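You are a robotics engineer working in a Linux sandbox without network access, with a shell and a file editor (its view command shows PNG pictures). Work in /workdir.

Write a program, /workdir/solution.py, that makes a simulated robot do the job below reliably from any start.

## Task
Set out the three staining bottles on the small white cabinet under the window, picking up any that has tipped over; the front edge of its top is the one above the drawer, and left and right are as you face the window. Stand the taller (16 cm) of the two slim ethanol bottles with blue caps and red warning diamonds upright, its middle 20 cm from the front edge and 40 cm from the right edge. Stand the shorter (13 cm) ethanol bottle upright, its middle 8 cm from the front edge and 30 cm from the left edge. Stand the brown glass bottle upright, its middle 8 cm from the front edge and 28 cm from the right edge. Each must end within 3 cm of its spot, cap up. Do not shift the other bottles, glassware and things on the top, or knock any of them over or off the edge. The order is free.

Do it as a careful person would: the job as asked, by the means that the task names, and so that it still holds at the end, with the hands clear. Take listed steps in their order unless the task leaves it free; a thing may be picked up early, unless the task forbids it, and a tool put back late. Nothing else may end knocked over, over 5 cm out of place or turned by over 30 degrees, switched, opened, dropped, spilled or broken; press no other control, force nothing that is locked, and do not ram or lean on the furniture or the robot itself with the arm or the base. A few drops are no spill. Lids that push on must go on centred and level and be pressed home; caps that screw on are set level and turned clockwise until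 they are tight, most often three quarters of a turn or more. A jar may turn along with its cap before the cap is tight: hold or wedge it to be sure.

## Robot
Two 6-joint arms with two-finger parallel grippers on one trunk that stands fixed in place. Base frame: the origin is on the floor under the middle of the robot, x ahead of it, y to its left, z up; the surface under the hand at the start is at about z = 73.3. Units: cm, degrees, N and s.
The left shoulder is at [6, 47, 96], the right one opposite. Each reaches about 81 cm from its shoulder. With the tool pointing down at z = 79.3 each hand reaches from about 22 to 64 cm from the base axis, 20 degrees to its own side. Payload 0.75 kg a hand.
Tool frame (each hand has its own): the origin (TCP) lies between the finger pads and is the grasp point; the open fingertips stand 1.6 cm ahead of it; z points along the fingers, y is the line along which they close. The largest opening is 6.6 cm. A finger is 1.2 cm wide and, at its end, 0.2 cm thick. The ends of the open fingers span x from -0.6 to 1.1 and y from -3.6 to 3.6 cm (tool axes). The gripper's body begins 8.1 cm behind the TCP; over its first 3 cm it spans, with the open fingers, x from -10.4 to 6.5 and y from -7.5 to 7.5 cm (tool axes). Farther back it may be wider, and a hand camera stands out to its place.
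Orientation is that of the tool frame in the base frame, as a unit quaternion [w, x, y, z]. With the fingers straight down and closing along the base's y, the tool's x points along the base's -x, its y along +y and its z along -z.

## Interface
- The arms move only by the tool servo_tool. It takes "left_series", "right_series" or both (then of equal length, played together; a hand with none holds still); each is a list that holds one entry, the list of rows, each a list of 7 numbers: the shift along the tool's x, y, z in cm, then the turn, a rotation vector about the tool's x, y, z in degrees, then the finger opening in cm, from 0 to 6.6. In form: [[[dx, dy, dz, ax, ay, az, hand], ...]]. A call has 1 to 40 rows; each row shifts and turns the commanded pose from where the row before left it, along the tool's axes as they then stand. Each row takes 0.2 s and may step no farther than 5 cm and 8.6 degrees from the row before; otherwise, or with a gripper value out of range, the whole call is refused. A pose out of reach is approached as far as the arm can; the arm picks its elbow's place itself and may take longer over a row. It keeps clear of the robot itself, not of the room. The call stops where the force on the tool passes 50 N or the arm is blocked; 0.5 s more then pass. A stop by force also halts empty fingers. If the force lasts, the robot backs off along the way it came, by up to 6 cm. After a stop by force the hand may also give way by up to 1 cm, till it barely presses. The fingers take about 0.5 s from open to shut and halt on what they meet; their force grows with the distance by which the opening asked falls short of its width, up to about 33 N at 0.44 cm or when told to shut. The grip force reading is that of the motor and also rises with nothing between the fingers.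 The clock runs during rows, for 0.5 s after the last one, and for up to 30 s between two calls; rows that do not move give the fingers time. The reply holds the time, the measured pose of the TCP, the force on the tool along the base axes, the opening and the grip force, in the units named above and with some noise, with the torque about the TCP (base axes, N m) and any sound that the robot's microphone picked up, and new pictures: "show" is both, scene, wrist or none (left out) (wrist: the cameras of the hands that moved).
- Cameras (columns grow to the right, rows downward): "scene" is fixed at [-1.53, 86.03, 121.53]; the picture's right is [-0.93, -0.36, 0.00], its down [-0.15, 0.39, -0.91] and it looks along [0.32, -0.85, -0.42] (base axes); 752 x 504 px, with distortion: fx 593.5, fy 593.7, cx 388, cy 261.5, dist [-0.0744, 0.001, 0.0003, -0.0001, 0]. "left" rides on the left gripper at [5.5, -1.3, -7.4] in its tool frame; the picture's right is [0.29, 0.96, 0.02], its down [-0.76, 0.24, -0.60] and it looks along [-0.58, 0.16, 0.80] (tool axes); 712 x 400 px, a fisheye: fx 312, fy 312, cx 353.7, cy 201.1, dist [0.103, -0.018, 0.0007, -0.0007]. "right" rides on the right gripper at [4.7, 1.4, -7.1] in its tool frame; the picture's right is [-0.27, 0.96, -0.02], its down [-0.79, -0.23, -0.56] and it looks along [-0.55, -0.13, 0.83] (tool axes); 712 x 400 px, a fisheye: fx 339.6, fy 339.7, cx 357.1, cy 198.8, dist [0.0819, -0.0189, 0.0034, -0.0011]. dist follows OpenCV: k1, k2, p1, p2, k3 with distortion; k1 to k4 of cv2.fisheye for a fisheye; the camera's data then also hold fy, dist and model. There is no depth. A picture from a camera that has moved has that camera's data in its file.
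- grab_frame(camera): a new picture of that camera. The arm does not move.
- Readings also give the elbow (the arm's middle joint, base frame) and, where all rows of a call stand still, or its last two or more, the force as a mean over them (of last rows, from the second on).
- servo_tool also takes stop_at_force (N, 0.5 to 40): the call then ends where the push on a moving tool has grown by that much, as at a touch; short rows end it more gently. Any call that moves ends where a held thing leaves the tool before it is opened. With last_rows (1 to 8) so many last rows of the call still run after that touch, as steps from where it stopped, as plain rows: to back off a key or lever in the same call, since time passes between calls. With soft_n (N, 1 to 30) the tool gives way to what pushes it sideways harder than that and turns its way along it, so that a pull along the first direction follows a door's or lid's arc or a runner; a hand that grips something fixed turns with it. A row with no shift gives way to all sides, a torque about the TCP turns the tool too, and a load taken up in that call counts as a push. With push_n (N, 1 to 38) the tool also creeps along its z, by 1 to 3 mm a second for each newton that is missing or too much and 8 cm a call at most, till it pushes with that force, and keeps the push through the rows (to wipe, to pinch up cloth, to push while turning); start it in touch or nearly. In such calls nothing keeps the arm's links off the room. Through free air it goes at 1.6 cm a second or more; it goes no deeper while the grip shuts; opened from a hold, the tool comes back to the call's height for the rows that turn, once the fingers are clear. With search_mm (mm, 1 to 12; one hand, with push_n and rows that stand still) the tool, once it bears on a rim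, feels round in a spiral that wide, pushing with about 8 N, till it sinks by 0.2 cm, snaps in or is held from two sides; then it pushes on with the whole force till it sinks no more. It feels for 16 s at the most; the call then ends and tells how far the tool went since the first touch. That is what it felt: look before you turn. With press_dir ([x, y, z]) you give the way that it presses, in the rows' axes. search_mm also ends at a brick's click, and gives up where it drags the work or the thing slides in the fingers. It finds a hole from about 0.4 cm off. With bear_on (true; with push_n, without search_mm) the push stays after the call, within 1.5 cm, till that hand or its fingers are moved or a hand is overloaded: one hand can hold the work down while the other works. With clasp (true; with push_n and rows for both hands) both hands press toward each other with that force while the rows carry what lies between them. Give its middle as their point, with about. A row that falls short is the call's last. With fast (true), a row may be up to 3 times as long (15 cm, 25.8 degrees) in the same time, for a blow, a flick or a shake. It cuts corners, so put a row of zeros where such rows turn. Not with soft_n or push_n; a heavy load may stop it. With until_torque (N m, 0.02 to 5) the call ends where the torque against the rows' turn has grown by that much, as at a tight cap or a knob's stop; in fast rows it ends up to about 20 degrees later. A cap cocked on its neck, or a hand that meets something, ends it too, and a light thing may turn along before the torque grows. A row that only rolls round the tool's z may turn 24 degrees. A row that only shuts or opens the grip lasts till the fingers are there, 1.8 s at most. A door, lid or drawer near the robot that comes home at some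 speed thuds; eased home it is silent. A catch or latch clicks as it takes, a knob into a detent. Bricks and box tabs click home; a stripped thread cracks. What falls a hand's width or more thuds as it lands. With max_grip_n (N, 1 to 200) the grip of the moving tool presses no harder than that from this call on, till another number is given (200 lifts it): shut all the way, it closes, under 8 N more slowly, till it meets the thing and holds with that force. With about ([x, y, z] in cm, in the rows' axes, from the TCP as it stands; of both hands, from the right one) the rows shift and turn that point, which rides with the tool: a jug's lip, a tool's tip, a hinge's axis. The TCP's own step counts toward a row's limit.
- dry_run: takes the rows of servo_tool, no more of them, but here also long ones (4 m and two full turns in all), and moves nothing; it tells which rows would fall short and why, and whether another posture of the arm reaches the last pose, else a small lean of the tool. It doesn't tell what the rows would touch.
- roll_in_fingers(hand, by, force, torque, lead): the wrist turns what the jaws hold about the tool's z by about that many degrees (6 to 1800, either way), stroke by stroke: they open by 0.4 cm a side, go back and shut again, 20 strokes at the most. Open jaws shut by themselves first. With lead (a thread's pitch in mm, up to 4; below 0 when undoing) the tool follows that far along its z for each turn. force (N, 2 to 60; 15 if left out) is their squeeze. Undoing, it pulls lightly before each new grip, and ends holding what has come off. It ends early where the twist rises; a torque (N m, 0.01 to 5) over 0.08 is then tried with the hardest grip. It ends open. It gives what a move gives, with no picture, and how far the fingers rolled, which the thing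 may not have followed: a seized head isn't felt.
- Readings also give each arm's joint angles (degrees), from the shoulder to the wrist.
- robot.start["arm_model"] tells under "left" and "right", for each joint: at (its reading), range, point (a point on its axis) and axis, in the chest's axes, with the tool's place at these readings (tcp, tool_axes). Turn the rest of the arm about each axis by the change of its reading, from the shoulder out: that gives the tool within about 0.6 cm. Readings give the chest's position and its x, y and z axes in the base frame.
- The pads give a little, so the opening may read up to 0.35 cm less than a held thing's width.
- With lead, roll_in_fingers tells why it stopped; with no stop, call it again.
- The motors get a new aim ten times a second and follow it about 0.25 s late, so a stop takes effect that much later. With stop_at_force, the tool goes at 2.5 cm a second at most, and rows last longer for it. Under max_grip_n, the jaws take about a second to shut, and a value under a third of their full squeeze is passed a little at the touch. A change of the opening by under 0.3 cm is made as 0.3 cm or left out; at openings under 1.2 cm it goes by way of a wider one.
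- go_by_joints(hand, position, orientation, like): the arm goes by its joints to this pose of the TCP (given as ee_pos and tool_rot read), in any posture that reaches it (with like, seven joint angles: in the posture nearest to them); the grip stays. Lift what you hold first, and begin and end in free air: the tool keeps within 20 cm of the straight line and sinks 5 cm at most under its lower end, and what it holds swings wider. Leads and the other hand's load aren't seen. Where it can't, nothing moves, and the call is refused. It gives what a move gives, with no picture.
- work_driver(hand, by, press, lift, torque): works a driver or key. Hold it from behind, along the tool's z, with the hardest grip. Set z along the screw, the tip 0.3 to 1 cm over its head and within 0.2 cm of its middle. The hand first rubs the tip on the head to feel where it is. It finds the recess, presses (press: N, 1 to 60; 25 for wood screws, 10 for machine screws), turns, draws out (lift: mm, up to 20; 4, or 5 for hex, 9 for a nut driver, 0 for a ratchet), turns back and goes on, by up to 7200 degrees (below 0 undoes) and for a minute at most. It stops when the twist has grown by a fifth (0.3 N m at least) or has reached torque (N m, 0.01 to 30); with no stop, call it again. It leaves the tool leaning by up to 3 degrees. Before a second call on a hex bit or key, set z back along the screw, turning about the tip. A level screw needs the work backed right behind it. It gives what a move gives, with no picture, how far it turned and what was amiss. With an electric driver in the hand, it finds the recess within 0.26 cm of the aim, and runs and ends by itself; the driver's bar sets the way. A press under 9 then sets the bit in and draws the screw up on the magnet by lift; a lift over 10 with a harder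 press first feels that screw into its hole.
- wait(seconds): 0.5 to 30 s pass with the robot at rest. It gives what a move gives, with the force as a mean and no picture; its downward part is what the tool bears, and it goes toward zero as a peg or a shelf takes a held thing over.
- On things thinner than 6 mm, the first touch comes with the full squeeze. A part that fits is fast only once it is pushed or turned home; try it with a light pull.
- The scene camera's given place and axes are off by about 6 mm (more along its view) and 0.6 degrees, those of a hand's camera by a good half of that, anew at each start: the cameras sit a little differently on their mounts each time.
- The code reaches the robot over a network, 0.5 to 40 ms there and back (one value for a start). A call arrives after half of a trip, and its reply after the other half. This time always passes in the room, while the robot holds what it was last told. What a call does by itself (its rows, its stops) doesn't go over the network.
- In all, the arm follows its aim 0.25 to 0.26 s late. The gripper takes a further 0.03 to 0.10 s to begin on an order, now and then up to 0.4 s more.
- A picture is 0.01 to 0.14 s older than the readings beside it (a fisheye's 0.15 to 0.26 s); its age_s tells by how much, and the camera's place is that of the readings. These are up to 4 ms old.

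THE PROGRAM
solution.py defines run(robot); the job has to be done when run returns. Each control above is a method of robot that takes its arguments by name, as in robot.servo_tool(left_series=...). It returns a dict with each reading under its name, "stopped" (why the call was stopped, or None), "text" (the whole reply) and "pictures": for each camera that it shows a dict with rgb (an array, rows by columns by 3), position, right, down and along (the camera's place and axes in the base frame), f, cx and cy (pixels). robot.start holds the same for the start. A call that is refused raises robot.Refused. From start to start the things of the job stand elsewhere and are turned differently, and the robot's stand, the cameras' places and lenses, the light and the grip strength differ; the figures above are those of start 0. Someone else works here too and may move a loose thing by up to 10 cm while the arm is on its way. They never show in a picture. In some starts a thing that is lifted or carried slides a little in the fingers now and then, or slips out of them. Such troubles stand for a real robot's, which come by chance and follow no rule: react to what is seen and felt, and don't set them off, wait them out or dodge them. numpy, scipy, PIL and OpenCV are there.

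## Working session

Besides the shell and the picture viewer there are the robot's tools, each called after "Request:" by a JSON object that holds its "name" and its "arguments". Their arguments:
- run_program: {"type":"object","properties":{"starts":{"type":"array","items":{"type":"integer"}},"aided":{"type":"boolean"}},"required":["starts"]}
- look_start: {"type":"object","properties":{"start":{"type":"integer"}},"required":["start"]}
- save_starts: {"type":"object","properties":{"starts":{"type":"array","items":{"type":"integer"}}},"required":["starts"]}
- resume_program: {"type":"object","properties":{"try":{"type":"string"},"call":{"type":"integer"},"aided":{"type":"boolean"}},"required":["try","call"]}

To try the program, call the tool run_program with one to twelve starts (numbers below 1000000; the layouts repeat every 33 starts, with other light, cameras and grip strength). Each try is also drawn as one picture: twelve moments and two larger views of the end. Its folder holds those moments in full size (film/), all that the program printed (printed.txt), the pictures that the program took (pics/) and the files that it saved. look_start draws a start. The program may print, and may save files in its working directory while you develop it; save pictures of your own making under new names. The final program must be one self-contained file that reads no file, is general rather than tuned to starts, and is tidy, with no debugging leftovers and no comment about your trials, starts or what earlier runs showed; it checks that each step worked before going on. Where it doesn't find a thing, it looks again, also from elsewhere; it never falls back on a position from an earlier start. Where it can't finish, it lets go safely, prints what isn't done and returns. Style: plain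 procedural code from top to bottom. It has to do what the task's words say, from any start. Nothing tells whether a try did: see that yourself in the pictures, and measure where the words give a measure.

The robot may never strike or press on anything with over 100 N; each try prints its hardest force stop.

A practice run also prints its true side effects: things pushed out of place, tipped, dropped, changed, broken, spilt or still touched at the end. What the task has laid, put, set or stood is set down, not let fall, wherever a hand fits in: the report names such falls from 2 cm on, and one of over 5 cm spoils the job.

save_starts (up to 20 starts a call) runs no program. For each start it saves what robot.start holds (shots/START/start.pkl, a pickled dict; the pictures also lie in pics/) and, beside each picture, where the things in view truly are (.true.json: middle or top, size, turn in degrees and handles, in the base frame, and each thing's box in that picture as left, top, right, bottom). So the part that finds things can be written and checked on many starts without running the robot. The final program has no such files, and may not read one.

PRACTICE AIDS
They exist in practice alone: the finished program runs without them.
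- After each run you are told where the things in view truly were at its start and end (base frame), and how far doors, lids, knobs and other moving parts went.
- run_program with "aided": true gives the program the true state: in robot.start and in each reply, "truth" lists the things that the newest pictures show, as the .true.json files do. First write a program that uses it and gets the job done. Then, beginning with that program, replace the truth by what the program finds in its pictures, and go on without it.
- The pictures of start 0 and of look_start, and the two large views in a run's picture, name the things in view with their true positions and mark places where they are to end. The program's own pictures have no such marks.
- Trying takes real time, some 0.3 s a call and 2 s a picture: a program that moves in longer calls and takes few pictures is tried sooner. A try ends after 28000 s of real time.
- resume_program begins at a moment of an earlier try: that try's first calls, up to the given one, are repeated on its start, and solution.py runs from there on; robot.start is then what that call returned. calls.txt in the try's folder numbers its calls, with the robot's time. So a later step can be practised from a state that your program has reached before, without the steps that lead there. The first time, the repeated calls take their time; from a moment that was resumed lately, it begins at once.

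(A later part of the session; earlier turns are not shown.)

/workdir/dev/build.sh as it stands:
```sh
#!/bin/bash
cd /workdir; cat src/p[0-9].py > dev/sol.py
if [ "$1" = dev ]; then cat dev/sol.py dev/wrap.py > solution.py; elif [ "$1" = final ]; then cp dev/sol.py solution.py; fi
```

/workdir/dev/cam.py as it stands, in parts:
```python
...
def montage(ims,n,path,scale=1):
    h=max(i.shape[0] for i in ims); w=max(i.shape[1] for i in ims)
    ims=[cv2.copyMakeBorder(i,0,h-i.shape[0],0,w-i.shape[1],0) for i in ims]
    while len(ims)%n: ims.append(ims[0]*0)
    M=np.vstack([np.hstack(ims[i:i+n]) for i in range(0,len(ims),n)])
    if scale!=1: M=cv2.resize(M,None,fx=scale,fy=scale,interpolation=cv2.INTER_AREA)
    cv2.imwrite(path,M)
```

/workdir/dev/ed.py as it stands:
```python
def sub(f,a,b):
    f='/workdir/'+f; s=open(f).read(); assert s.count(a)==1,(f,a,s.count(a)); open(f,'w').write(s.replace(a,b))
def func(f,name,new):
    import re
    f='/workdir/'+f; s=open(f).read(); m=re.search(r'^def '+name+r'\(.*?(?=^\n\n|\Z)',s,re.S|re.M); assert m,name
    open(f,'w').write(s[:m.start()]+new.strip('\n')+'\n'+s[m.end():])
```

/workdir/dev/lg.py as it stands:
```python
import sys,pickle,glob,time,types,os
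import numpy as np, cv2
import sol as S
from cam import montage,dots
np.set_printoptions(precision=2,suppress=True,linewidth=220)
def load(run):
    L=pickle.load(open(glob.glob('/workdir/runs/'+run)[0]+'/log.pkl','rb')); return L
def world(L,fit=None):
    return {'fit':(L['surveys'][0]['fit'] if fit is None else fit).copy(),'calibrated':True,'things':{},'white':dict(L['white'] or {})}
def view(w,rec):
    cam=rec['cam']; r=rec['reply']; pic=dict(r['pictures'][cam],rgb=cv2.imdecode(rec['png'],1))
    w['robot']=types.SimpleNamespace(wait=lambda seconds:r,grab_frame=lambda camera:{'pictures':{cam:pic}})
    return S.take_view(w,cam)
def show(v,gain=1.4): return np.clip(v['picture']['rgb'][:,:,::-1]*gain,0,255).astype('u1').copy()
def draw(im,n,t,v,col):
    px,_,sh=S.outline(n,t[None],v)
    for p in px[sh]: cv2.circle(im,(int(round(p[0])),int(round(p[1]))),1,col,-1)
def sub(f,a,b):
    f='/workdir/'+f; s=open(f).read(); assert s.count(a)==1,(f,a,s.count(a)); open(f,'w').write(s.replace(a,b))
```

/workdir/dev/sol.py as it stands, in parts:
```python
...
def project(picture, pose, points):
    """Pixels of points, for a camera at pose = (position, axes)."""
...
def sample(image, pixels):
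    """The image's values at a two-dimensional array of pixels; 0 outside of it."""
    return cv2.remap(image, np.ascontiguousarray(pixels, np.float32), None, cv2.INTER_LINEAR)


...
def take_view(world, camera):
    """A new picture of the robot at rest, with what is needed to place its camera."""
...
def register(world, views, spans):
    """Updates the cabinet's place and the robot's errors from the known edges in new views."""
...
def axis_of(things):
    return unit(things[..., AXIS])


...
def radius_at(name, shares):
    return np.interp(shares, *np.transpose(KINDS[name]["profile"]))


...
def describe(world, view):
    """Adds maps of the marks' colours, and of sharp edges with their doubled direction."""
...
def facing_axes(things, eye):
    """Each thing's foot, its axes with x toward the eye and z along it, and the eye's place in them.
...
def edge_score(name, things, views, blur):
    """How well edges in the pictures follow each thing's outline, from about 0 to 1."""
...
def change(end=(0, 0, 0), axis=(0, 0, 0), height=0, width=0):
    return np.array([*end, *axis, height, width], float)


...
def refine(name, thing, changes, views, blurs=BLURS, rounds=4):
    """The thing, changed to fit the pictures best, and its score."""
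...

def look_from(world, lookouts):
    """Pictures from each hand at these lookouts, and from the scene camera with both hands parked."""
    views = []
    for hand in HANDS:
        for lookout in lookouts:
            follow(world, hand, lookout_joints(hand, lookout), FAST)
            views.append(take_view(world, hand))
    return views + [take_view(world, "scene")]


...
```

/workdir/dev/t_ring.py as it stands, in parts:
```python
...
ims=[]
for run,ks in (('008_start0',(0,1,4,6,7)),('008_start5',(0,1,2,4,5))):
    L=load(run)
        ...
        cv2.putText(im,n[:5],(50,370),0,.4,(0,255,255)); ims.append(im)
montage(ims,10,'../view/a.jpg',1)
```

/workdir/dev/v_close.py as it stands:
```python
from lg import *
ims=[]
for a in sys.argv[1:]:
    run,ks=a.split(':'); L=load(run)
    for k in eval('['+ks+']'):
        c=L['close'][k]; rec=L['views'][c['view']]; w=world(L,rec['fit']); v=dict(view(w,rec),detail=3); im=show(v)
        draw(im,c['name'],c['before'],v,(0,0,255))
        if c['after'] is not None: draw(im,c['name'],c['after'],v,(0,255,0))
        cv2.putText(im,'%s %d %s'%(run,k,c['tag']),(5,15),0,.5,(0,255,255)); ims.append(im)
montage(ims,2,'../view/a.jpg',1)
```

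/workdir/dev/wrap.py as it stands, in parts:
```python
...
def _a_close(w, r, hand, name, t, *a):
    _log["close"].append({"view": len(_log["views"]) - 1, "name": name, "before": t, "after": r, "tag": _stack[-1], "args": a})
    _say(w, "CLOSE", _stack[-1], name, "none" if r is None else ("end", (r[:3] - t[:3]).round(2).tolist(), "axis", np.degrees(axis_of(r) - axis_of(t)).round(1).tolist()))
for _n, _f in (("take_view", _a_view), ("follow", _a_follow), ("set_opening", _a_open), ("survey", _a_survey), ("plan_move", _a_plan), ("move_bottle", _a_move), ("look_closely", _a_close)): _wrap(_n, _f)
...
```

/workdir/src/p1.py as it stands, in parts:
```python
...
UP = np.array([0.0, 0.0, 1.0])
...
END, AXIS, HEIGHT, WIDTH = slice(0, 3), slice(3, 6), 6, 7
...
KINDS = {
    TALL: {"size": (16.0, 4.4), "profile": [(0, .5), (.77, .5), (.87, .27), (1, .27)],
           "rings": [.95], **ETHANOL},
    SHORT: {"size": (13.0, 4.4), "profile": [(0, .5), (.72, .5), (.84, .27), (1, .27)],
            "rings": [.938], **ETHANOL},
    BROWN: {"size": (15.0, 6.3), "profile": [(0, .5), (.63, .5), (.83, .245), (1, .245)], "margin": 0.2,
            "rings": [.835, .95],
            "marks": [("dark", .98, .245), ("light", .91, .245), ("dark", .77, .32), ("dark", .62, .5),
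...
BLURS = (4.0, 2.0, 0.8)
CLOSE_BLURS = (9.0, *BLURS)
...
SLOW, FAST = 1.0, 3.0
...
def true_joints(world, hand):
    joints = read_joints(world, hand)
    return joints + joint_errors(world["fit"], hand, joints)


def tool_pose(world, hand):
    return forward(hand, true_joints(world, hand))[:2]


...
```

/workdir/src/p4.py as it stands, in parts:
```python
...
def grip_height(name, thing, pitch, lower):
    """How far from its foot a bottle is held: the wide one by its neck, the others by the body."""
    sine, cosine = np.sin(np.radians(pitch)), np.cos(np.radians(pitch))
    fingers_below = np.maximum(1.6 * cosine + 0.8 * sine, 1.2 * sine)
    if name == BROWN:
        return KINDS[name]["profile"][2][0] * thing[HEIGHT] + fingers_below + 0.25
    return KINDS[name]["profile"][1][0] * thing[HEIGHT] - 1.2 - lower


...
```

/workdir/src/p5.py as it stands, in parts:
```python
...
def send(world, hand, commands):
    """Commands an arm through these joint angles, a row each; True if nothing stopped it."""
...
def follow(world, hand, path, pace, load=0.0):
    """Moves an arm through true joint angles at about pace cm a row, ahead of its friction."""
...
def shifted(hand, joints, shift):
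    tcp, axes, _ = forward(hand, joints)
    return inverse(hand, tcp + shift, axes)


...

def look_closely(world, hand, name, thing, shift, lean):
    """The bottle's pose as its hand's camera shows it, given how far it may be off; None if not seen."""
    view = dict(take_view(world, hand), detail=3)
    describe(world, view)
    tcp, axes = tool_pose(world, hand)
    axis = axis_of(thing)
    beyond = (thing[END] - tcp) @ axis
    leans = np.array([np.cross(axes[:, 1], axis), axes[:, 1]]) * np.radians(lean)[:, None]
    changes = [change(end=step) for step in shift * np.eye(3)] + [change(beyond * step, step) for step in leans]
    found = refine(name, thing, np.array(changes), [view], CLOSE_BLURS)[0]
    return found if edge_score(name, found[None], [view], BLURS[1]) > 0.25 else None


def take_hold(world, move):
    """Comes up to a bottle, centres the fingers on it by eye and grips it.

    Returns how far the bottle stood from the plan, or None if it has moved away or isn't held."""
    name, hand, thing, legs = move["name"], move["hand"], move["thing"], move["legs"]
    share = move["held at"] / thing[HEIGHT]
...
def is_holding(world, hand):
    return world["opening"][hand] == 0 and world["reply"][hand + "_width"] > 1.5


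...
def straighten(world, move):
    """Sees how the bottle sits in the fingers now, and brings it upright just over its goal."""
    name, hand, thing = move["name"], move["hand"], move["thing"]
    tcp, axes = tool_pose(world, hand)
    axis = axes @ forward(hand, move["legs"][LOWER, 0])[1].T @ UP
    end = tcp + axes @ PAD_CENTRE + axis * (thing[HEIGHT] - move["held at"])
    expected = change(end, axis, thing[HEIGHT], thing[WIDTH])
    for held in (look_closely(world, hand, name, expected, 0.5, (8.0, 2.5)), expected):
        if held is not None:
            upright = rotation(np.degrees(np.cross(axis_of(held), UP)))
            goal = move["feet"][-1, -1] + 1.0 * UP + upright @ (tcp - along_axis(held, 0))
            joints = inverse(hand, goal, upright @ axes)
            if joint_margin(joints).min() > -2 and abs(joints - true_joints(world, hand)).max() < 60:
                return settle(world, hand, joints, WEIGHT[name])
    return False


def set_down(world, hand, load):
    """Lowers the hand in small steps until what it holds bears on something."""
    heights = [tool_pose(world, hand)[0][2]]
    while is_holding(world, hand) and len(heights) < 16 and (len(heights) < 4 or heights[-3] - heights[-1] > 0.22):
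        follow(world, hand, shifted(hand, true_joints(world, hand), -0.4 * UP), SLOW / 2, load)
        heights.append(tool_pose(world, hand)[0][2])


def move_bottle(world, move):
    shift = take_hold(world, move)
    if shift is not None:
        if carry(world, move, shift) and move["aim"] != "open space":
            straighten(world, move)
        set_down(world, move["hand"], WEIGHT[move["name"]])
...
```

View /workdir/view/a.jpg

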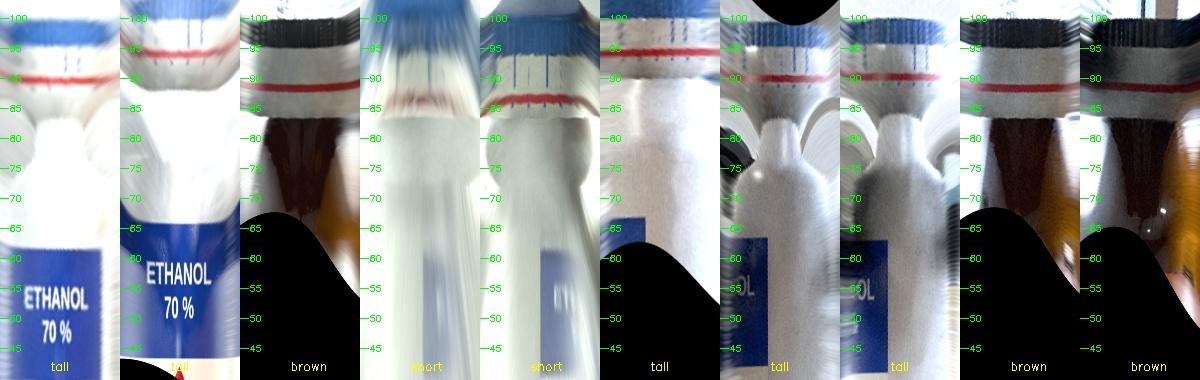

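```bash
cd /workdir/dev; cat > t_sil.py <<'EOF'
from lg import *
ims=[]
def strip(v,n,t,tag):
    foot,axes,eye=S.facing_axes(t[None],v['pose'][0])
    h=np.linspace(1.05,.45,420)[:,None]; y=np.linspace(.6,-.6,200)[None]
    P=foot[0]+np.stack(np.broadcast_arrays(0*h,y,h),-1)@axes[0]
    im=cv2.remap(show(v,1.3),S.project(v['picture'],v['pose'],P).astype('f4'),None,2)
    for y in np.arange(.5,1.01,.05): r=int((1.05-y)/.6*419); cv2.line(im,(0,r),(8,r),(0,200,0)); cv2.putText(im,'%d'%round(y*100),(9,r+3),0,.3,(0,200,0))
    for hh in np.arange(.46,1,.02):
        for s in (-1,1): cv2.circle(im,(int(round(99.5+s*S.radius_at(n,hh)/1.2*199)),int((1.05-hh)/.6*419)),1,(0,0,255),-1)
    e=eye[0]*t[[7,7,6]]; cv2.putText(im,'%s %s %.0f/%.0f'%(n[:5],tag,e[0],e[2]-.8*t[6]),(40,410),0,.4,(0,255,255)); ims.append(im)
for run,ks in (('008_start0',(0,)),('008_start5',(1,2))):
    L=load(run)
    for k in ks:
        c=L['close'][k]; rec=L['views'][c['view']]; w=world(L,rec['fit']); strip(view(w,rec),c['name'],c['after'],'c')
    for rec in L['views']:
        if rec['tag']=='look_from' and rec['survey'] in (0,3) and rec['cam']!='scene':
            s=L['surveys'][rec['survey']]; w=world(L,s['fit']); v=view(w,rec)
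            for n in (S.TALL,S.SHORT):
                t=s['things'][n]; e=S.facing_axes(t[None],v['pose'][0])[2][0]*t[[7,7,6]]; p=S.project(v['picture'],v['pose'],t[:3])
                if e[0]>abs(e[2]-.8*t[6])*.9 and np.hypot(e[0],e[2]-.8*t[6])<42 and S.sample(v['free'],p[None,None])[0,0]>.9: S.register(dict(w,information=np.eye(46)*1e4),[v],(6,4)); strip(v,n,t,'s')
montage(ims[:14],7,'../view/a.jpg',1)
EOF
export OMP_NUM_THREADS=1; python t_sil.py
```

```text
(no output)
```

View /workdir/view/a.jpg

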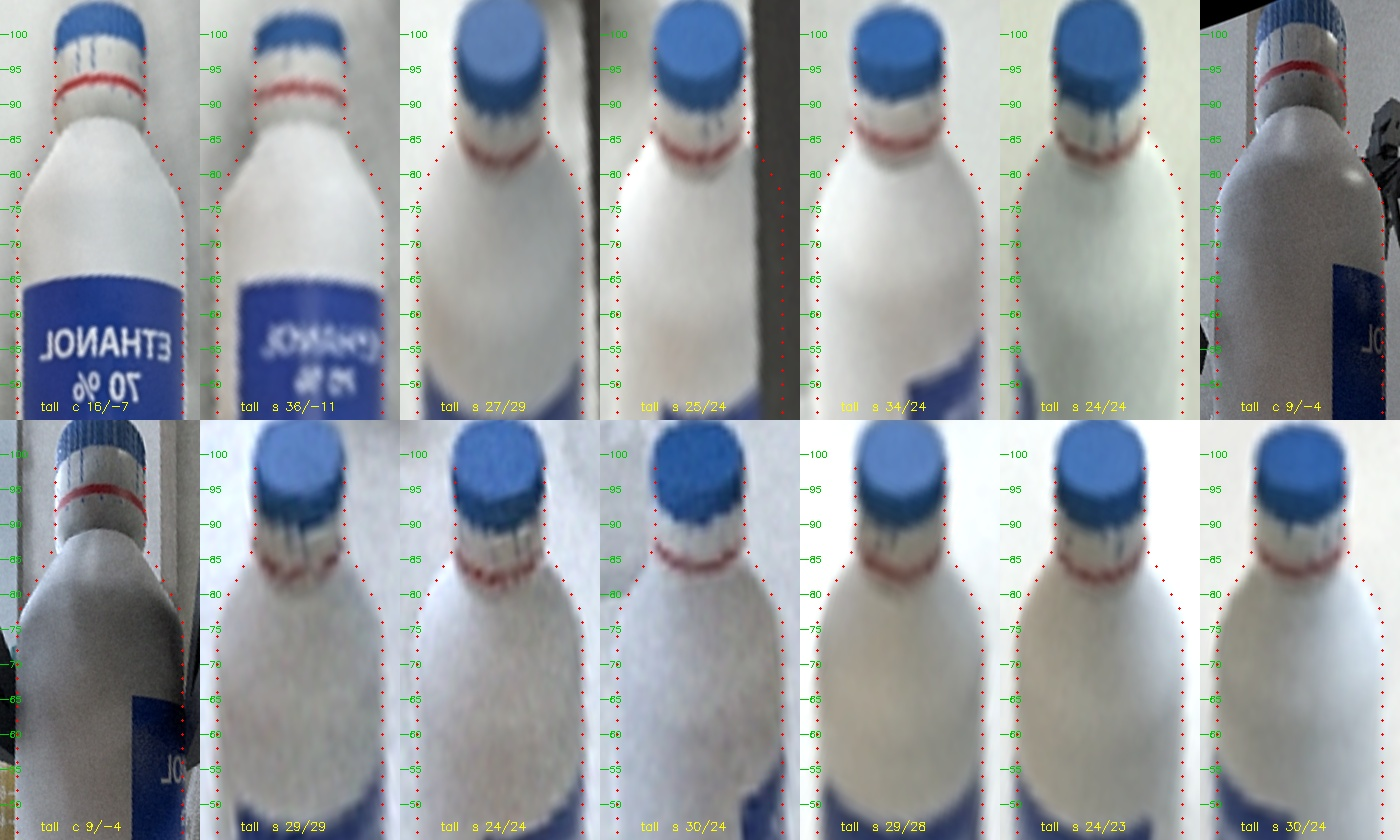

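```bash
cd /workdir/dev; python - <<'EOF'
from ed import *
sub('src/p1.py','''[(0, .5), (.77, .5), (.87, .27), (1, .27)],
           "rings": [.95],''','''[(0, .5), (.755, .5), (.855, .27), (1, .27)],
           "rings": [.894, .907, .952],''')
sub('src/p1.py','''[(0, .5), (.72, .5), (.84, .27), (1, .27)],
            "rings": [.938],''','''[(0, .5), (.7, .5), (.822, .27), (1, .27)],
            "rings": [.867, .883, .94],''')
sub('src/p1.py','"rings": [.835, .95],','"rings": [.835, .878, .892, .952],')
sub('src/p4.py','* thing[HEIGHT] - 1.2 - lower','* thing[HEIGHT] - 1.0 - lower')
func('src/p5.py','look_closely','''
def look_closely(world, hand, name, thing, shift, lean):
    """The bottle's pose as its hand's camera shows it, given how far it may be off; None if not seen."""
    view = dict(take_view(world, hand), detail=3)
    describe(world, view)
    tcp, axes = tool_pose(world, hand)
    axis = axis_of(thing)
    beyond = (thing[END] - tcp) @ axis
    leans = np.array([np.cross(axes[:, 1], axis), axes[:, 1]]) * np.radians(lean)[:, None]
    changes = np.array([change(end=step) for step in (axes * shift).T]
                       + [change(beyond * step, step) for step in leans])
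    fits = np.array([refine(name, thing, changes * scale, [view], CLOSE_BLURS[first:])[0]
                     for first, scale in ((0, 1.0), (1, 1.0), (1, 0.5), (2, 0.25))])
    amounts = (fits - thing) @ np.linalg.pinv(changes)
    scores = edge_score(name, fits, [view], BLURS[1]) - 0.02 * np.linalg.norm(amounts, axis=1)
    world["debug"] = (scores, amounts)
    return fits[scores.argmax()] if scores.max() > 0.2 else None
''')
sub('src/p5.py','expected, 0.5, (8.0, 2.5))','expected, (0.5, 0.15, 0.5), (8.0, 1.5))')
EOF
./build.sh; cat > t_close2.py <<'EOF'
from lg import *
ims=[]
for a in sys.argv[1:]:
    run,_,ks=a.partition(':'); L=load(run); prev=None
    for k,c in enumerate(L['close']):
        rec=L['views'][c['view']]; w=world(L,rec['fit']); v=dict(view(w,rec),detail=3); n=c['name']
        t=c['before'] if c['tag']=='straighten' else L['surveys'][rec['survey']-1]['things'][n]
        args=((.5,.15,.5),(8,1.5)) if c['tag']=='straighten' else c['args']
        t0=time.time(); r=S.look_closely(w,rec['cam'],n,t,*args); sc,am=w['debug']
        print(run[4:],k,c['tag'][:4],n[:5],sc,'none' if r is None else (r[:3]-t[:3]),'' if r is None else np.degrees(S.axis_of(r)-S.axis_of(t)).round(1),'%.1fs'%(time.time()-t0))
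        if ks and k in eval('['+ks+']'):
            im=show(v); draw(im,n,t,v,(0,0,255))
            if r is not None: draw(im,n,r,v,(0,255,0))
            ims.append(im[:,130:560])
if ims: montage(ims,3,'../view/a.jpg',1)
EOF
export OMP_NUM_THREADS=1; python t_close2.py 008_start0:1,2,5 008_start5:6,7,8
```

```text
start0 0 take tall  [0.56 0.55 0.56 0.56] [0.12 0.01 0.09] [-0.   0.1  0.4] 0.6s
start0 1 take tall  [0.51 0.52 0.52 0.52] [0.13 0.06 0.14] [-0.   0.2  0.3] 0.6s
start0 2 stra tall  [0.42 0.41 0.42 0.38] [-1.19 -0.48  0.4 ] [-11.1  -4.5  -1.2] 0.6s
start0 3 take brown [0.43 0.42 0.43 0.43] [-0.22 -0.09  0.42] [ 0.   0.3 -0. ] 0.6s
start0 4 take brown [0.59 0.59 0.6  0.59] [ 0.1  -0.04  0.18] [ 1.4  0.1 -0. ] 0.6s
start0 5 stra brown [0.46 0.46 0.46 0.44] [ 0.03 -0.07 -0.52] [-1.8  1.4 -0. ] 0.7s
start0 6 take short [0.53 0.53 0.53 0.53] [-0.05  0.    0.16] [ 0.2 -0.2 -0. ] 0.6s
start0 7 take short [0.55 0.54 0.55 0.54] [-0.07  0.03  0.17] [-0. -0. -0.] 0.6s
start0 8 stra short [0.46 0.46 0.46 0.46] [0.   0.01 0.06] [ 0.2  0.7 -0. ] 0.6s
start5 0 take tall  [0.4  0.39 0.4  0.39] [0.2  0.04 0.11] [ 0.4  0.5 -0. ] 0.6s
start5 1 take tall  [0.45 0.45 0.45 0.45] [ 0.2  -0.21 -0.1 ] [ 0.  -1.2 -0. ] 0.6s
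start5 2 stra tall  [0.41 0.42 0.42 0.42] [-0.03  0.09  0.  ] [-0.7 -0.9 -0. ] 0.6s
start5 3 take brown [0.32 0.31 0.35 0.35] [-0.08 -0.01  0.31] [ 0.2  0.  -0. ] 0.7s
start5 4 take brown [0.46 0.46 0.46 0.46] [ 0.05 -0.02  0.18] [ 0.4 -0.  -0. ] 0.6s
start5 5 stra brown [0.39 0.39 0.4  0.39] [-0.05  0.06  0.  ] [ 0.7  0.8 -0. ] 0.6s
start5 6 take short [0.54 0.53 0.54 0.54] [ 0.04 -0.01  0.09] [ 0.3  0.3 -0. ] 0.5s
start5 7 take short [0.53 0.53 0.53 0.5 ] [-0.12  0.08  0.25] [-0.3  0.5 -0. ] 0.5s
start5 8 stra short [0.42 0.41 0.42 0.37] [-0.06  0.06  0.68] [-0.6  1.3 -0. ] 0.5s
```

View /workdir/view/a.jpg

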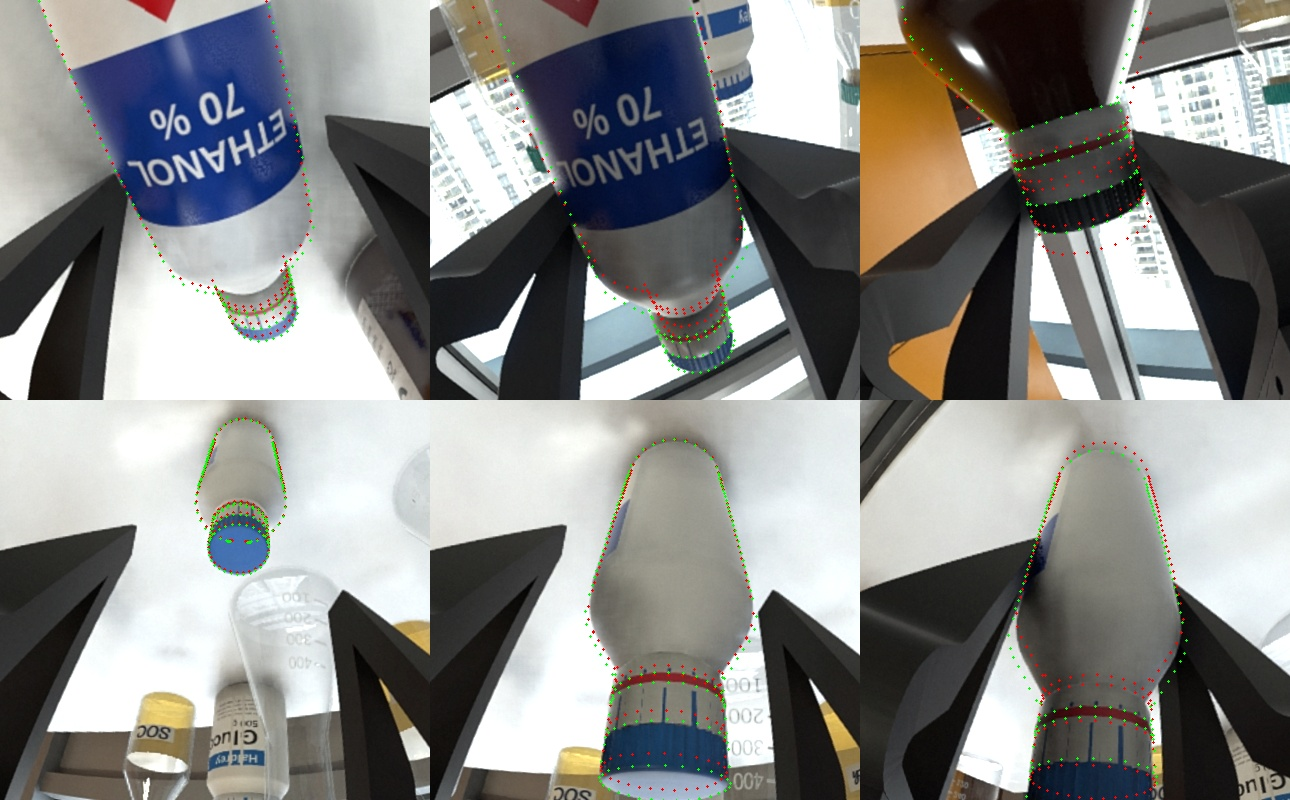

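```bash
cd /workdir/dev; python - <<'EOF'
from ed import *
func('src/p5.py','set_down','''
def set_down(world, hand, load):
    """Lowers the hand in small steps until what it holds bears on something, and eases the push."""
    heights, commands = [world["reply"][hand + "_ee_pos"][2]], [world["command"][hand]]
    while is_holding(world, hand) and len(heights) < 18:
        follow(world, hand, shifted(hand, true_joints(world, hand), -0.4 * UP), SLOW / 2, load)
        heights.append(world["reply"][hand + "_ee_pos"][2])
        commands.append(world["command"][hand])
        still = 2 if heights[0] - heights[-1] > 0.4 else 3
        if len(heights) > still and heights[-1 - still] - heights[-1] < 0.15:
            send(world, hand, [commands[-1 - still]])
            break
''')
sub('dev/wrap.py','''round(1).tolist()))''','''round(1).tolist()), w["debug"][0])''')
EOF
./build.sh dev
```

```text
(no output)
```

Request:
{"name": "run_program", "arguments": {"starts": [1,13,32,34,46,14]}}

```text
start 1: the program ran to its end; ended at 411 s after 255 calls; force stops 0; side effects: none; picture: runs/009_start1/film.png
truly, at the start (base frame, cm): ethanol bottle middle [48.2, -21.7, 74.8], turned -84.0 degrees; window cabinet top top [53.7, 3.1, 72.8], turned -90.0 degrees; ethanol bottle middle [36.8, 23.0, 79.0], turned 101.0 degrees; reagent bottle middle [58.5, -14.3, 80.8], turned 125.0 degrees; glass beaker middle [58.9, -25.4, 79.1], turned -136.0 degrees; powder jar cap middle [34.1, -21.5, 73.6], turned -89.0 degrees; conical flask middle [49.6, 14.4, 81.9], turned -146.0 degrees; conical flask middle [40.7, 33.1, 80.0], turned -90.0 degrees; media bottle middle [69.9, 0.7, 81.7], turned -26.0 degrees; powder jar middle [67.7, 14.1, 80.1], turned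 -105.0 degrees
truly, at the end (base frame, cm): ethanol bottle middle [48.8, 2.6, 80.4], turned 44.0 degrees; window cabinet top top [53.7, 3.1, 72.8], turned -90.0 degrees; ethanol bottle middle [36.3, 13.0, 79.0], turned 40.0 degrees; reagent bottle middle [36.9, -7.9, 80.8], turned 113.0 degrees; conical flask middle [40.7, 33.1, 80.0], turned -90.0 degrees; powder jar cap middle [34.1, -21.5, 73.6], turned -89.0 degrees; conical flask middle [49.6, 14.4, 81.9], turned -146.0 degrees; glass beaker middle [59.1, -25.6, 79.1], turned -137.0 degrees
truly, parts that move: window cabinet drawer slides from 0 (shut) to 380 (open) mm: 0 at the start, 0 to 0 on the way, 0 at the end
moves ['br', 'sl', 'tropen space', 'tr'] 658s

start 13: the program ran to its end; ended at 295 s after 193 calls; force stops 0; side effects: none; picture: runs/009_start13/film.png
truly, at the start (base frame, cm): ethanol bottle middle [48.1, -11.2, 76.1], turned -77.0 degrees; window cabinet top top [51.0, 12.1, 74.0], turned -83.0 degrees; ethanol bottle middle [34.9, 28.3, 80.4], turned 55.0 degrees; reagent bottle middle [58.6, -3.2, 81.1], turned -65.0 degrees; conical flask middle [44.7, 25.9, 83.1], turned -106.0 degrees; conical flask middle [34.6, 40.4, 81.2], turned -83.0 degrees; powder jar cap middle [34.3, -14.2, 74.9], turned -50.0 degrees; powder jar middle [63.6, 24.6, 81.7], turned -98.0 degrees; media bottle middle [60.4, 43.4, 85.3], turned -63.0 degrees; media bottle middle [66.9, 10.0, 82.9], turned -115.0 degrees; glass beaker middle [58.5, -17.9, 80.3], turned -111.0 degrees; window cabinet drawer middle [41.4, 11.0, 58.3], slid to 0.0 (shut 0.0, open 38.0)
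truly, at the end (base frame, cm): ethanol bottle middle [45.0, 10.8, 81.9], turned -51.0 degrees; window cabinet top top [51.0, 12.1, 74.0], turned -83.0 degrees; ethanol bottle middle [32.6, 20.1, 80.4], turned 48.0 degrees; reagent bottle middle [35.9, -0.9, 81.1], turned -71.0 degrees; conical flask middle [34.6, 40.4, 81.2], turned -83.0 degrees; conical flask middle [44.7, 25.9, 83.1], turned -106.0 degrees; powder jar cap middle [34.3, -14.2, 74.9], turned -50.0 degrees; media bottle middle [60.4, 43.4, 85.3], turned -63.0 degrees; glass beaker middle [58.5, -17.9, 80.3], turned -111.0 degrees; powder jar middle [63.6, 24.6, 81.7], turned -98.0 degrees
truly, parts that move: window cabinet drawer slides from 0 (shut) to 380 (open) mm: 0 at the start, 0 to 0 on the way, 0 at the end
moves ['tr', 'br', 'sl'] 452s

start 32: the program ran to its end; ended at 468 s after 298 calls; force stops 1, the hardest at 50 N; side effects: none; picture: runs/009_start32/film.png
truly, at the start (base frame, cm): ethanol bottle middle [56.9, -19.8, 74.7], turned -79.0 degrees; window cabinet top top [59.8, 3.4, 72.6], turned -85.0 degrees; ethanol bottle middle [43.6, 19.7, 78.9], turned 100.0 degrees; reagent bottle middle [64.3, -12.9, 80.5], turned 10.0 degrees; powder jar cap middle [41.1, -23.1, 73.4], turned -142.0 degrees; conical flask middle [44.3, 32.2, 79.8], turned -85.0 degrees; glass beaker middle [71.2, -21.7, 78.9], turned -42.0 degrees; conical flask middle [59.1, 22.8, 81.7], turned -80.0 degrees
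truly, at the end (base frame, cm): ethanol bottle middle [53.8, 3.0, 80.4], turned 155.0 degrees; window cabinet top top [59.8, 3.4, 72.6], turned -85.0 degrees; ethanol bottle middle [41.5, 12.1, 78.9], turned 97.0 degrees; reagent bottle middle [44.0, -10.0, 80.5], turned -1.0 degrees; conical flask middle [44.3, 32.2, 79.8], turned -85.0 degrees; powder jar cap middle [38.3, -22.8, 73.4], turned -148.0 degrees; conical flask middle [59.1, 22.8, 81.7], turned -80.0 degrees
truly, parts that move: window cabinet drawer slides from 0 (shut) to 380 (open) mm: 0 at the start, 0 to 0 on the way, 0 at the end
moves ['br', 'br', 'sl', 'tropen space', 'tr'] 726s

start 34: the program ran to its end; ended at 319 s after 207 calls; force stops 0; side effects: none; picture: runs/009_start34/film.png
truly, at the start (base frame, cm): ethanol bottle middle [47.2, -19.7, 74.9], turned -87.0 degrees; window cabinet top top [53.7, 3.1, 72.8], turned -90.0 degrees; ethanol bottle middle [36.8, 23.0, 79.0], turned 101.0 degrees; reagent bottle middle [57.3, -14.5, 80.8], turned 124.0 degrees; conical flask middle [49.6, 14.4, 81.9], turned -146.0 degrees; powder jar cap middle [34.1, -21.5, 73.6], turned -89.0 degrees; conical flask middle [40.7, 33.1, 80.0], turned -90.0 degrees; glass beaker middle [58.8, -25.3, 79.1], turned -137.0 degrees; powder jar middle [67.7, 14.1, 80.1], turned -105.0 degrees; media bottle middle [69.9, 0.7, 81.7], turned -26.0 degrees; window cabinet drawer middle [44.1, 3.1, 57.1], slid to 0.0 (shut 0.0, open 38.0); media bottle middle [66.7, 33.1, 84.1], turned -70.0 degrees
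truly, at the end (base frame, cm): ethanol bottle middle [49.4, 2.5, 80.4], turned -9.0 degrees; window cabinet top top [53.7, 3.1, 72.8], turned -90.0 degrees; ethanol bottle middle [36.5, 13.0, 79.0], turned 82.0 degrees; reagent bottle middle [36.9, -8.5, 80.8], turned 115.0 degrees; conical flask middle [40.7, 33.1, 80.0], turned -90.0 degrees; powder jar cap middle [34.1, -21.5, 73.6], turned -89.0 degrees; conical flask middle [49.6, 14.4, 81.9], turned -146.0 degrees; glass beaker middle [58.8, -25.3, 79.1], turned -137.0 degrees
truly, parts that move: window cabinet drawer slides from 0 (shut) to 380 (open) mm: 0 at the start, 0 to 0 on the way, 0 at the end
moves ['br', 'tr', 'sl'] 493s

start 46: the program ran to its end; ended at 408 s after 255 calls; force stops 0; side effects: none; picture: runs/009_start46/film.png
truly, at the start (base frame, cm): ethanol bottle middle [46.9, -4.8, 76.1], turned 104.0 degrees; window cabinet top top [51.0, 12.1, 74.0], turned -83.0 degrees; ethanol bottle middle [34.9, 28.3, 80.4], turned 55.0 degrees; reagent bottle middle [58.6, -3.2, 81.1], turned -65.0 degrees; conical flask middle [44.7, 25.9, 83.1], turned -106.0 degrees; conical flask middle [34.6, 40.4, 81.2], turned -83.0 degrees; powder jar cap middle [34.3, -14.2, 74.9], turned -50.0 degrees; powder jar middle [63.6, 24.6, 81.7], turned -98.0 degrees; media bottle middle [60.4, 43.4, 85.3], turned -63.0 degrees; media bottle middle [66.9, 10.0, 82.9], turned -115.0 degrees; glass beaker middle [58.5, -17.9, 80.3], turned -111.0 degrees
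truly, at the end (base frame, cm): ethanol bottle middle [45.9, 11.8, 81.9], turned -176.0 degrees; window cabinet top top [51.0, 12.1, 74.0], turned -83.0 degrees; ethanol bottle middle [32.8, 20.1, 80.4], turned 58.0 degrees; reagent bottle middle [35.6, -0.9, 81.1], turned -86.0 degrees; conical flask middle [34.6, 40.4, 81.2], turned -83.0 degrees; conical flask middle [44.7, 25.9, 83.1], turned -106.0 degrees; powder jar cap middle [34.3, -14.2, 74.9], turned -50.0 degrees; media bottle middle [60.4, 43.4, 85.3], turned -63.0 degrees; glass beaker middle [58.5, -17.9, 80.3], turned -111.0 degrees; powder jar middle [63.6, 24.6, 81.7], turned -98.0 degrees
truly, parts that move: window cabinet drawer slides from 0 (shut) to 380 (open) mm: 0 at the start, 0 to 0 on the way, 0 at the end
moves ['br', 'sl', 'trnearer', 'tl'] 647s

start 14: the program ran to its end; ended at 304 s after 199 calls; force stops 0; side effects: none; picture: runs/009_start14/film.png
truly, at the start (base frame, cm): ethanol bottle middle [44.2, -29.5, 75.9], turned -99.0 degrees; window cabinet top top [50.9, -4.9, 73.7], turned -95.0 degrees; ethanol bottle middle [36.4, 14.6, 80.0], turned 143.0 degrees; reagent bottle middle [54.0, -22.3, 81.4], turned -4.0 degrees; conical flask middle [49.4, 16.2, 82.9], turned -128.0 degrees; powder jar cap middle [28.4, -26.4, 74.6], turned -84.0 degrees; conical flask middle [40.6, 26.1, 81.0], turned -95.0 degrees; glass beaker middle [63.2, -36.6, 80.1], turned -147.0 degrees; powder jar middle [65.8, 4.8, 81.8], turned -110.0 degrees; media bottle middle [67.3, -9.2, 82.7], turned -62.0 degrees; media bottle middle [66.5, 23.8, 85.0], turned -75.0 degrees
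truly, at the end (base frame, cm): ethanol bottle middle [46.0, -3.9, 81.5], turned -65.0 degrees; ethanol bottle middle [34.6, 6.3, 80.0], turned 130.0 degrees; reagent bottle middle [33.2, -15.2, 81.4], turned 4.0 degrees; conical flask middle [40.6, 26.1, 81.0], turned -95.0 degrees; powder jar cap middle [28.4, -26.4, 74.6], turned -84.0 degrees; conical flask middle [49.4, 16.2, 82.9], turned -128.0 degrees; glass beaker middle [63.2, -36.6, 80.1], turned -147.0 degrees; media bottle middle [66.5, 23.8, 85.0], turned -75.0 degrees
truly, parts that move: window cabinet drawer slides from 0 (shut) to 380 (open) mm: 0 at the start, 0 to 0 on the way, 0 at the end
moves ['tr', 'br', 'sl'] 467s
```

```bash
cd /workdir/dev; cat > err.py <<'EOF'
import sys,numpy as np
# each line: start topx topy yaw tallx tally shortx shorty brownx browny
for l in sys.stdin:
    s,x,y,a,*p=map(float,l.split()); a=np.radians(a+90); R=np.array([[np.cos(a),-np.sin(a)],[np.sin(a),np.cos(a)]])
    e=(np.reshape(p,(3,2))-[x,y])@R+[25,40]-[(20,40),(8,50),(8,28)]; print(int(s),'tall/short/brown',np.linalg.norm(e,axis=1).round(1),e.round(1).tolist())
EOF
python err.py <<'EOF'
1 53.7 3.1 -90 48.8 2.6 36.3 13 36.9 -7.9
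13 51 12.1 -83 45 10.8 32.6 20.1 35.9 -.9
32 59.8 3.4 -85 53.8 3 41.5 12.1 44 -10
34 53.7 3.1 -90 49.4 2.5 36.5 13 36.9 -8.5
46 51 12.1 -83 45.9 11.8 32.8 20.1 35.6 -.9
14 50.9 -4.9 -95 46 -3.9 34.6 6.3 33.2 -15.2
EOF
cd ..; grep -v -e settle -e withdraw runs/009_start32/trace.txt | cut -c1-200 | sed 's/move_bottle.//; s/ethanol bottle//; s/lead \[[^]]*\]//' | head -120
```

```text
1 tall/short/brown [0.5 0.4 1. ] [[0.1, -0.5], [-0.4, -0.1], [0.2, 1.0]]
13 tall/short/brown [1.2 0.3 1. ] [[-1.1, -0.6], [-0.3, 0.2], [0.4, 0.9]]
32 tall/short/brown [1.  0.5 0.1] [[-1.0, 0.1], [-0.5, 0.3], [0.1, 0.0]]
34 tall/short/brown [0.9 0.2 0.4] [[0.7, -0.6], [-0.2, -0.1], [0.2, 0.4]]
46 tall/short/brown [0.3 0.2 1. ] [[-0.1, 0.3], [-0.1, 0.2], [0.1, 1.0]]
14 tall/short/brown [0.6 0.3 0.3] [[0.0, 0.6], [-0.2, -0.3], [0.3, 0.2]]
   2.4  l z 105.60 err [ 0.27  0.12 -0.4 ]  w 6.59 
  31.5 SURVEY top [59.33  3.29 72.69  4.65] missing set()
  31.5     tall  uv [13.13 16.95] foot 2.2 [ 1.    0.1   0.   15.46  4.27]
  31.5     brown bottle uv [28.67 23.64] foot 0.1 [ 0.    0.    1.   15.89  6.1 ]
  31.5     short  uv [10.84 57.87] foot 0.0 [ 0.    0.    1.   12.56  4.19]
  31.5 plan tall  right spot cost 4.3 clear 1.2 pitch 83 held 9.3 off 0.0
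  31.5 plan tall  left spot cost 13.5 clear -10.0 pitch 86 held 9.8 off 0.0
  31.5 plan brown bottle right spot cost 0.5 clear 2.9 pitch 70 held 14.7 off 0.0
  54.2 take_hold r z 30.15 err [-0.09  0.09  0.  ]  w 6.59 
  56.3 -> things_stayed True
  58.3 take_hold r z 21.10 err [ 0.   -0.02 -0.05]  w 6.59 
  59.3 CLOSE take_hold brown bottle ('end', [-0.06, 0.3, 0.59], 'axis', [0.2, -1.0, -0.0]) [0.43 0.42 0.44 0.44]
  62.4 take_hold r z 15.62 err [-0.02  0.11 -0.02]  w 6.59 
  63.4 CLOSE take_hold brown bottle ('end', [0.11, -0.06, -0.25], 'axis', [1.1, 0.0, -0.0]) [0.61 0.6  0.61 0.61]
  65.0 take_hold r z 15.42 err [0.03 0.19 0.03]  w 6.59 
  66.1 opening 3.5 w 3.51 F 0.0 z 15.45 
  67.2 opening 0.0 w 3.0 F 32.9 z 15.45 
  67.2 -> take_hold [0.02 0.27 0.35]
  70.5 carry r z 15.58 err [-0.23  0.03 -1.61]  w 3.0 
  71.8 -> carry False
  72.7 set_down r z 15.44 err [0.  0.  0.4]  w 3.0 
  73.6 set_down r z 15.39 err [0.02 0.02 0.35]  w 3.0 
  74.6 set_down r z 15.44 err [0.1  0.09 0.45]  w 3.0 
  76.4 opening 3.7 w 3.71 F 0.1 z 15.08 
  77.5 opening 6.6 w 6.59 F 0.1 z 15.04 
 113.6 SURVEY top [59.33  3.29 72.69  4.65] missing set()
 113.6     tall  uv [15.71 17.01] foot 2.2 [ 0.99  0.13  0.   15.55  4.29]
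 113.6     brown bottle uv [28.22 23.64] foot 0.1 [ 0.    0.    1.06 15.94  6.11]
 113.6     short  uv [10.83 57.85] foot 0.0 [ 0.    0.    1.   12.61  4.22]
 113.6 plan tall  right spot cost 3.0 clear 1.2 pitch 91 held 9.7 off 0.0
 113.6 plan tall  left spot cost 11.6 clear -10.0 pitch 87 held 10.4 off 0.0
 113.6 plan brown bottle right spot cost 0.5 clear 3.2 pitch 70 held 14.8 off 0.0
 136.3 take_hold r z 30.86 err [-0.05 -0.05  0.57]  w 6.59 
 138.4 -> things_stayed True
 140.4 take_hold r z 21.35 err [ 0.05 -0.01  0.07]  w 6.59 
 141.4 CLOSE take_hold brown bottle ('end', [-0.21, 0.27, 0.69], 'axis', [-1.0, -0.7, -0.0]) [0.42 0.44 0.44 0.42]
 144.6 take_hold r z 15.95 err [0.14 0.01 0.22]  w 6.59 
 146.5 CLOSE take_hold brown bottle ('end', [0.39, -0.08, -0.31], 'axis', [2.0, -0.1, -0.0]) [0.57 0.57 0.57 0.54]
 148.3 take_hold r z 15.31 err [ 0.04 -0.18 -0.1 ]  w 6.59 
 150.5 opening 3.5 w 3.51 F 0.0 z 15.46 
 151.7 opening 0.0 w 3.0 F 32.8 z 15.46 
 151.7 -> take_hold [0.16 0.21 0.38]
 154.6 carry r z 17.00 err [-0.3  -0.07 -0.22]  w 3.0 
 161.1 carry r z 16.65 err [-0.09 -0.23 -0.12]  w 3.0 
 161.1 -> carry True
 162.1 CLOSE straighten brown bottle ('end', [-0.05, 0.05, 0.06], 'axis', [-0.2, 0.5, -0.0]) [0.15 0.49 0.5  0.5 ]
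 165.0 -> straighten True
 166.1 set_down r z 15.41 err [ 0.03  0.07 -0.11]  w 3.0 
 167.1 set_down r z 15.37 err [0.06 0.09 0.37]  w 3.0 
 168.0 set_down r z 15.35 err [0.07 0.08 0.37]  w 3.0 
 169.8 opening 3.7 w 3.71 F 0.1 z 15.31 
 170.9 opening 6.6 w 6.59 F 0.0 z 15.31 
 207.2 SURVEY top [59.33  3.29 72.69  4.65] missing set()
 207.2     tall  uv [20.65 17.5 ] foot 2.1 [ 0.98  0.18  0.   15.71  4.28]
 207.2     brown bottle uv [ 8.67 28.27] foot 0.0 [ 0.    0.    1.06 16.02  6.12]
 207.2     short  uv [10.84 57.84] foot -0.0 [ 0.    0.    1.   12.61  4.22]
 207.2 plan tall  right spot cost 14.5 clear -10.0 pitch 64 held 10.6 off 0.8
 207.2 plan tall  left spot cost 11.3 clear -10.0 pitch 77 held 10.9 off 0.0
 207.2 plan short  left spot cost 0.2 clear 3.2 pitch 6 held 7.8 off 0.0
 227.1 take_hold l z 25.29 err [ 0.08 -0.4  -0.2 ]  w 6.59 
 229.2 -> things_stayed True
 231.2 take_hold l z 16.04 err [ 0.47 -0.01 -0.46]  w 6.59 
 232.2 CLOSE take_hold short  ('end', [0.24, -0.14, 0.06], 'axis', [-0.1, -0.6, -0.0]) [0.55 0.55 0.55 0.55]
 235.3 take_hold l z 7.63 err [ 0.09 -0.23 -0.44]  w 6.59 
 240.8 CLOSE take_hold short  ('end', [0.07, -0.03, 0.09], 'axis', [0.4, 0.2, 0.0]) [0.57 0.57 0.57 0.57]
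 242.5 take_hold l z 8.82 err [ 0.38 -0.42  0.66]  w 6.59 
 247.9 opening 4.7 w 4.72 F 0.1 z 8.30 
 249.5 opening 0.0 w 4.02 F 32.7 z 8.30 
 249.5 -> take_hold [ 0.29 -0.13  0.15]
 251.6 carry l z 9.34 err [ 0.1  -0.09 -0.62]  w 4.02 
 256.0 carry l z 9.35 err [ 0.08  0.02 -0.49]  w 4.02 
 256.0 -> carry True
 257.0 CLOSE straighten short  ('end', [-0.24, 0.17, -0.15], 'axis', [0.5, -1.1, -0.0]) [0.54 0.54 0.54 0.51]
 261.6 -> straighten True
 263.7 set_down l z 8.34 err [-0.02  0.08 -0.55]  w 4.02 
 265.0 set_down l z 8.35 err [ 0.   -0.05  0.4 ]  w 4.02 
 266.0 set_down l z 8.40 err [ 0.09 -0.05  0.45]  w 4.02 
 267.6 opening 4.7 w 4.72 F 0.1 z 8.03 
 268.7 opening 6.6 w 6.59 F 0.1 z 8.03 
 304.3 SURVEY top [59.33  3.29 72.69  4.65] missing set()
 304.3     tall  uv [20.71 17.5 ] foot 2.1 [ 0.98  0.18  0.   15.52  4.28]
 304.3     brown bottle uv [ 8.66 28.28] foot 0.0 [ 0.    0.    1.06 16.02  6.13]
 304.3     short  uv [ 8.09 50.52] foot 0.0 [ 0.    0.    1.   12.53  4.21]
 304.3 plan tall  right spot cost 12.6 clear -10.0 pitch 73 held 10.7 off 0.1
 304.3 plan tall  left spot cost 12.6 clear -10.0 pitch 75 held 8.5 off 0.0
 304.3 plan tall  right nearer cost 15.2 clear -10.0 pitch 69 held 9.2 off 6.0
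 304.3 plan tall  left nearer cost 14.5 clear -10.0 pitch 72 held 9.6 off 5.8
 304.3 plan tall  right open space cost 2.0 clear 1.6 pitch 13 held 5.6 off 9.2
 326.9 take_hold r z 20.30 err [-0.08 -0.11  0.53]  w 6.59 
 329.0 -> things_stayed True
 331.0 take_hold r z 10.87 err [0.24 0.02 0.1 ]  w 6.59 
 332.1 CLOSE take_hold tall  ('end', [0.18, 0.12, 0.07], 'axis', [-0.0, 0.1, -0.1]) [0.49 0.48 0.49 0.49]
 335.1 take_hold r z 2.58 err [ 0.28 -0.24  0.13]  w 6.59 
 337.1 CLOSE take_hold tall  none [0.05 0.04 0.05 0.04]
 337.1 -> take_hold None
 374.2 SURVEY top [59.33  3.29 72.69  4.65] missing set()
 374.2     tall  uv [12.86 13.33] foot 2.2 [ 0.9   0.43  0.   15.52  4.28]
 374.2     brown bottle uv [ 8.67 28.26] foot 0.1 [ 0.    0.    1.06 15.98  6.12]
 374.2     short  uv [ 8.08 50.52] foot 0.0 [ 0.    0.    1.   12.55  4.22]
 374.2 plan tall  right spot cost 2.0 clear 1.2 pitch 79 held 10.5 off 0.0
 389.9 take_hold r z 20.29 err [ 0.08 -0.09  0.53]  w 6.59 
 392.1 -> things_stayed True
 394.1 take_hold r z 10.95 err [ 0.15 -0.15  0.19]  w 6.59 
 395.1 CLOSE take_hold tall  ('end', [0.12, 0.06, 0.07], 'axis', [-0.1, 0.3, 0.1]) [0.53 0.52 0.54 0.54]
 398.2 take_hold r z 2.59 err [ 0.2  -0.12  0.21]  w 6.59 
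 400.1 CLOSE take_hold tall  ('end', [0.1, 0.11, -0.04], 'axis', [0.1, -0.1, -0.3]) [0.5  0.49 0.5  0.5 ]
 401.6 take_hold r z 2.33 err [-0.02  0.02 -0.03]  w 6.59 
 402.8 opening 4.8 w 4.8 F 0.0 z 2.25 
 403.9 opening 0.0 w 3.98 F 32.4 z 2.25 
 403.9 -> take_hold [0.23 0.16 0.05]
 406.6 carry r z 4.24 err [-0.1  -0.05  0.07]  w 3.94 
 419.9 carry r z 12.96 err [ 0.2  -0.2   0.47]  w 3.94 
 419.9 -> carry True
 420.9 CLOSE straighten tall  ('end', [-0.06, -0.08, 0.02], 'axis', [-3.1, -1.1, -0.1]) [0.47 0.47 0.47 0.47]
 422.8 -> straighten True
 424.0 set_down r z 11.83 err [-0.    0.17  0.45]  w 3.94 
 425.1 set_down r z 11.59 err [ 0.03 -0.06  0.16]  w 3.94 
 426.0 set_down r z 11.51 err [0.05 0.1  0.32]  w 3.94 
 426.9 set_down r z 11.52 err [-0.05  0.09  0.41]  w 3.94 
 428.0 set_down r z 11.58 err [0.09 0.04 0.46]  w 3.94 
```

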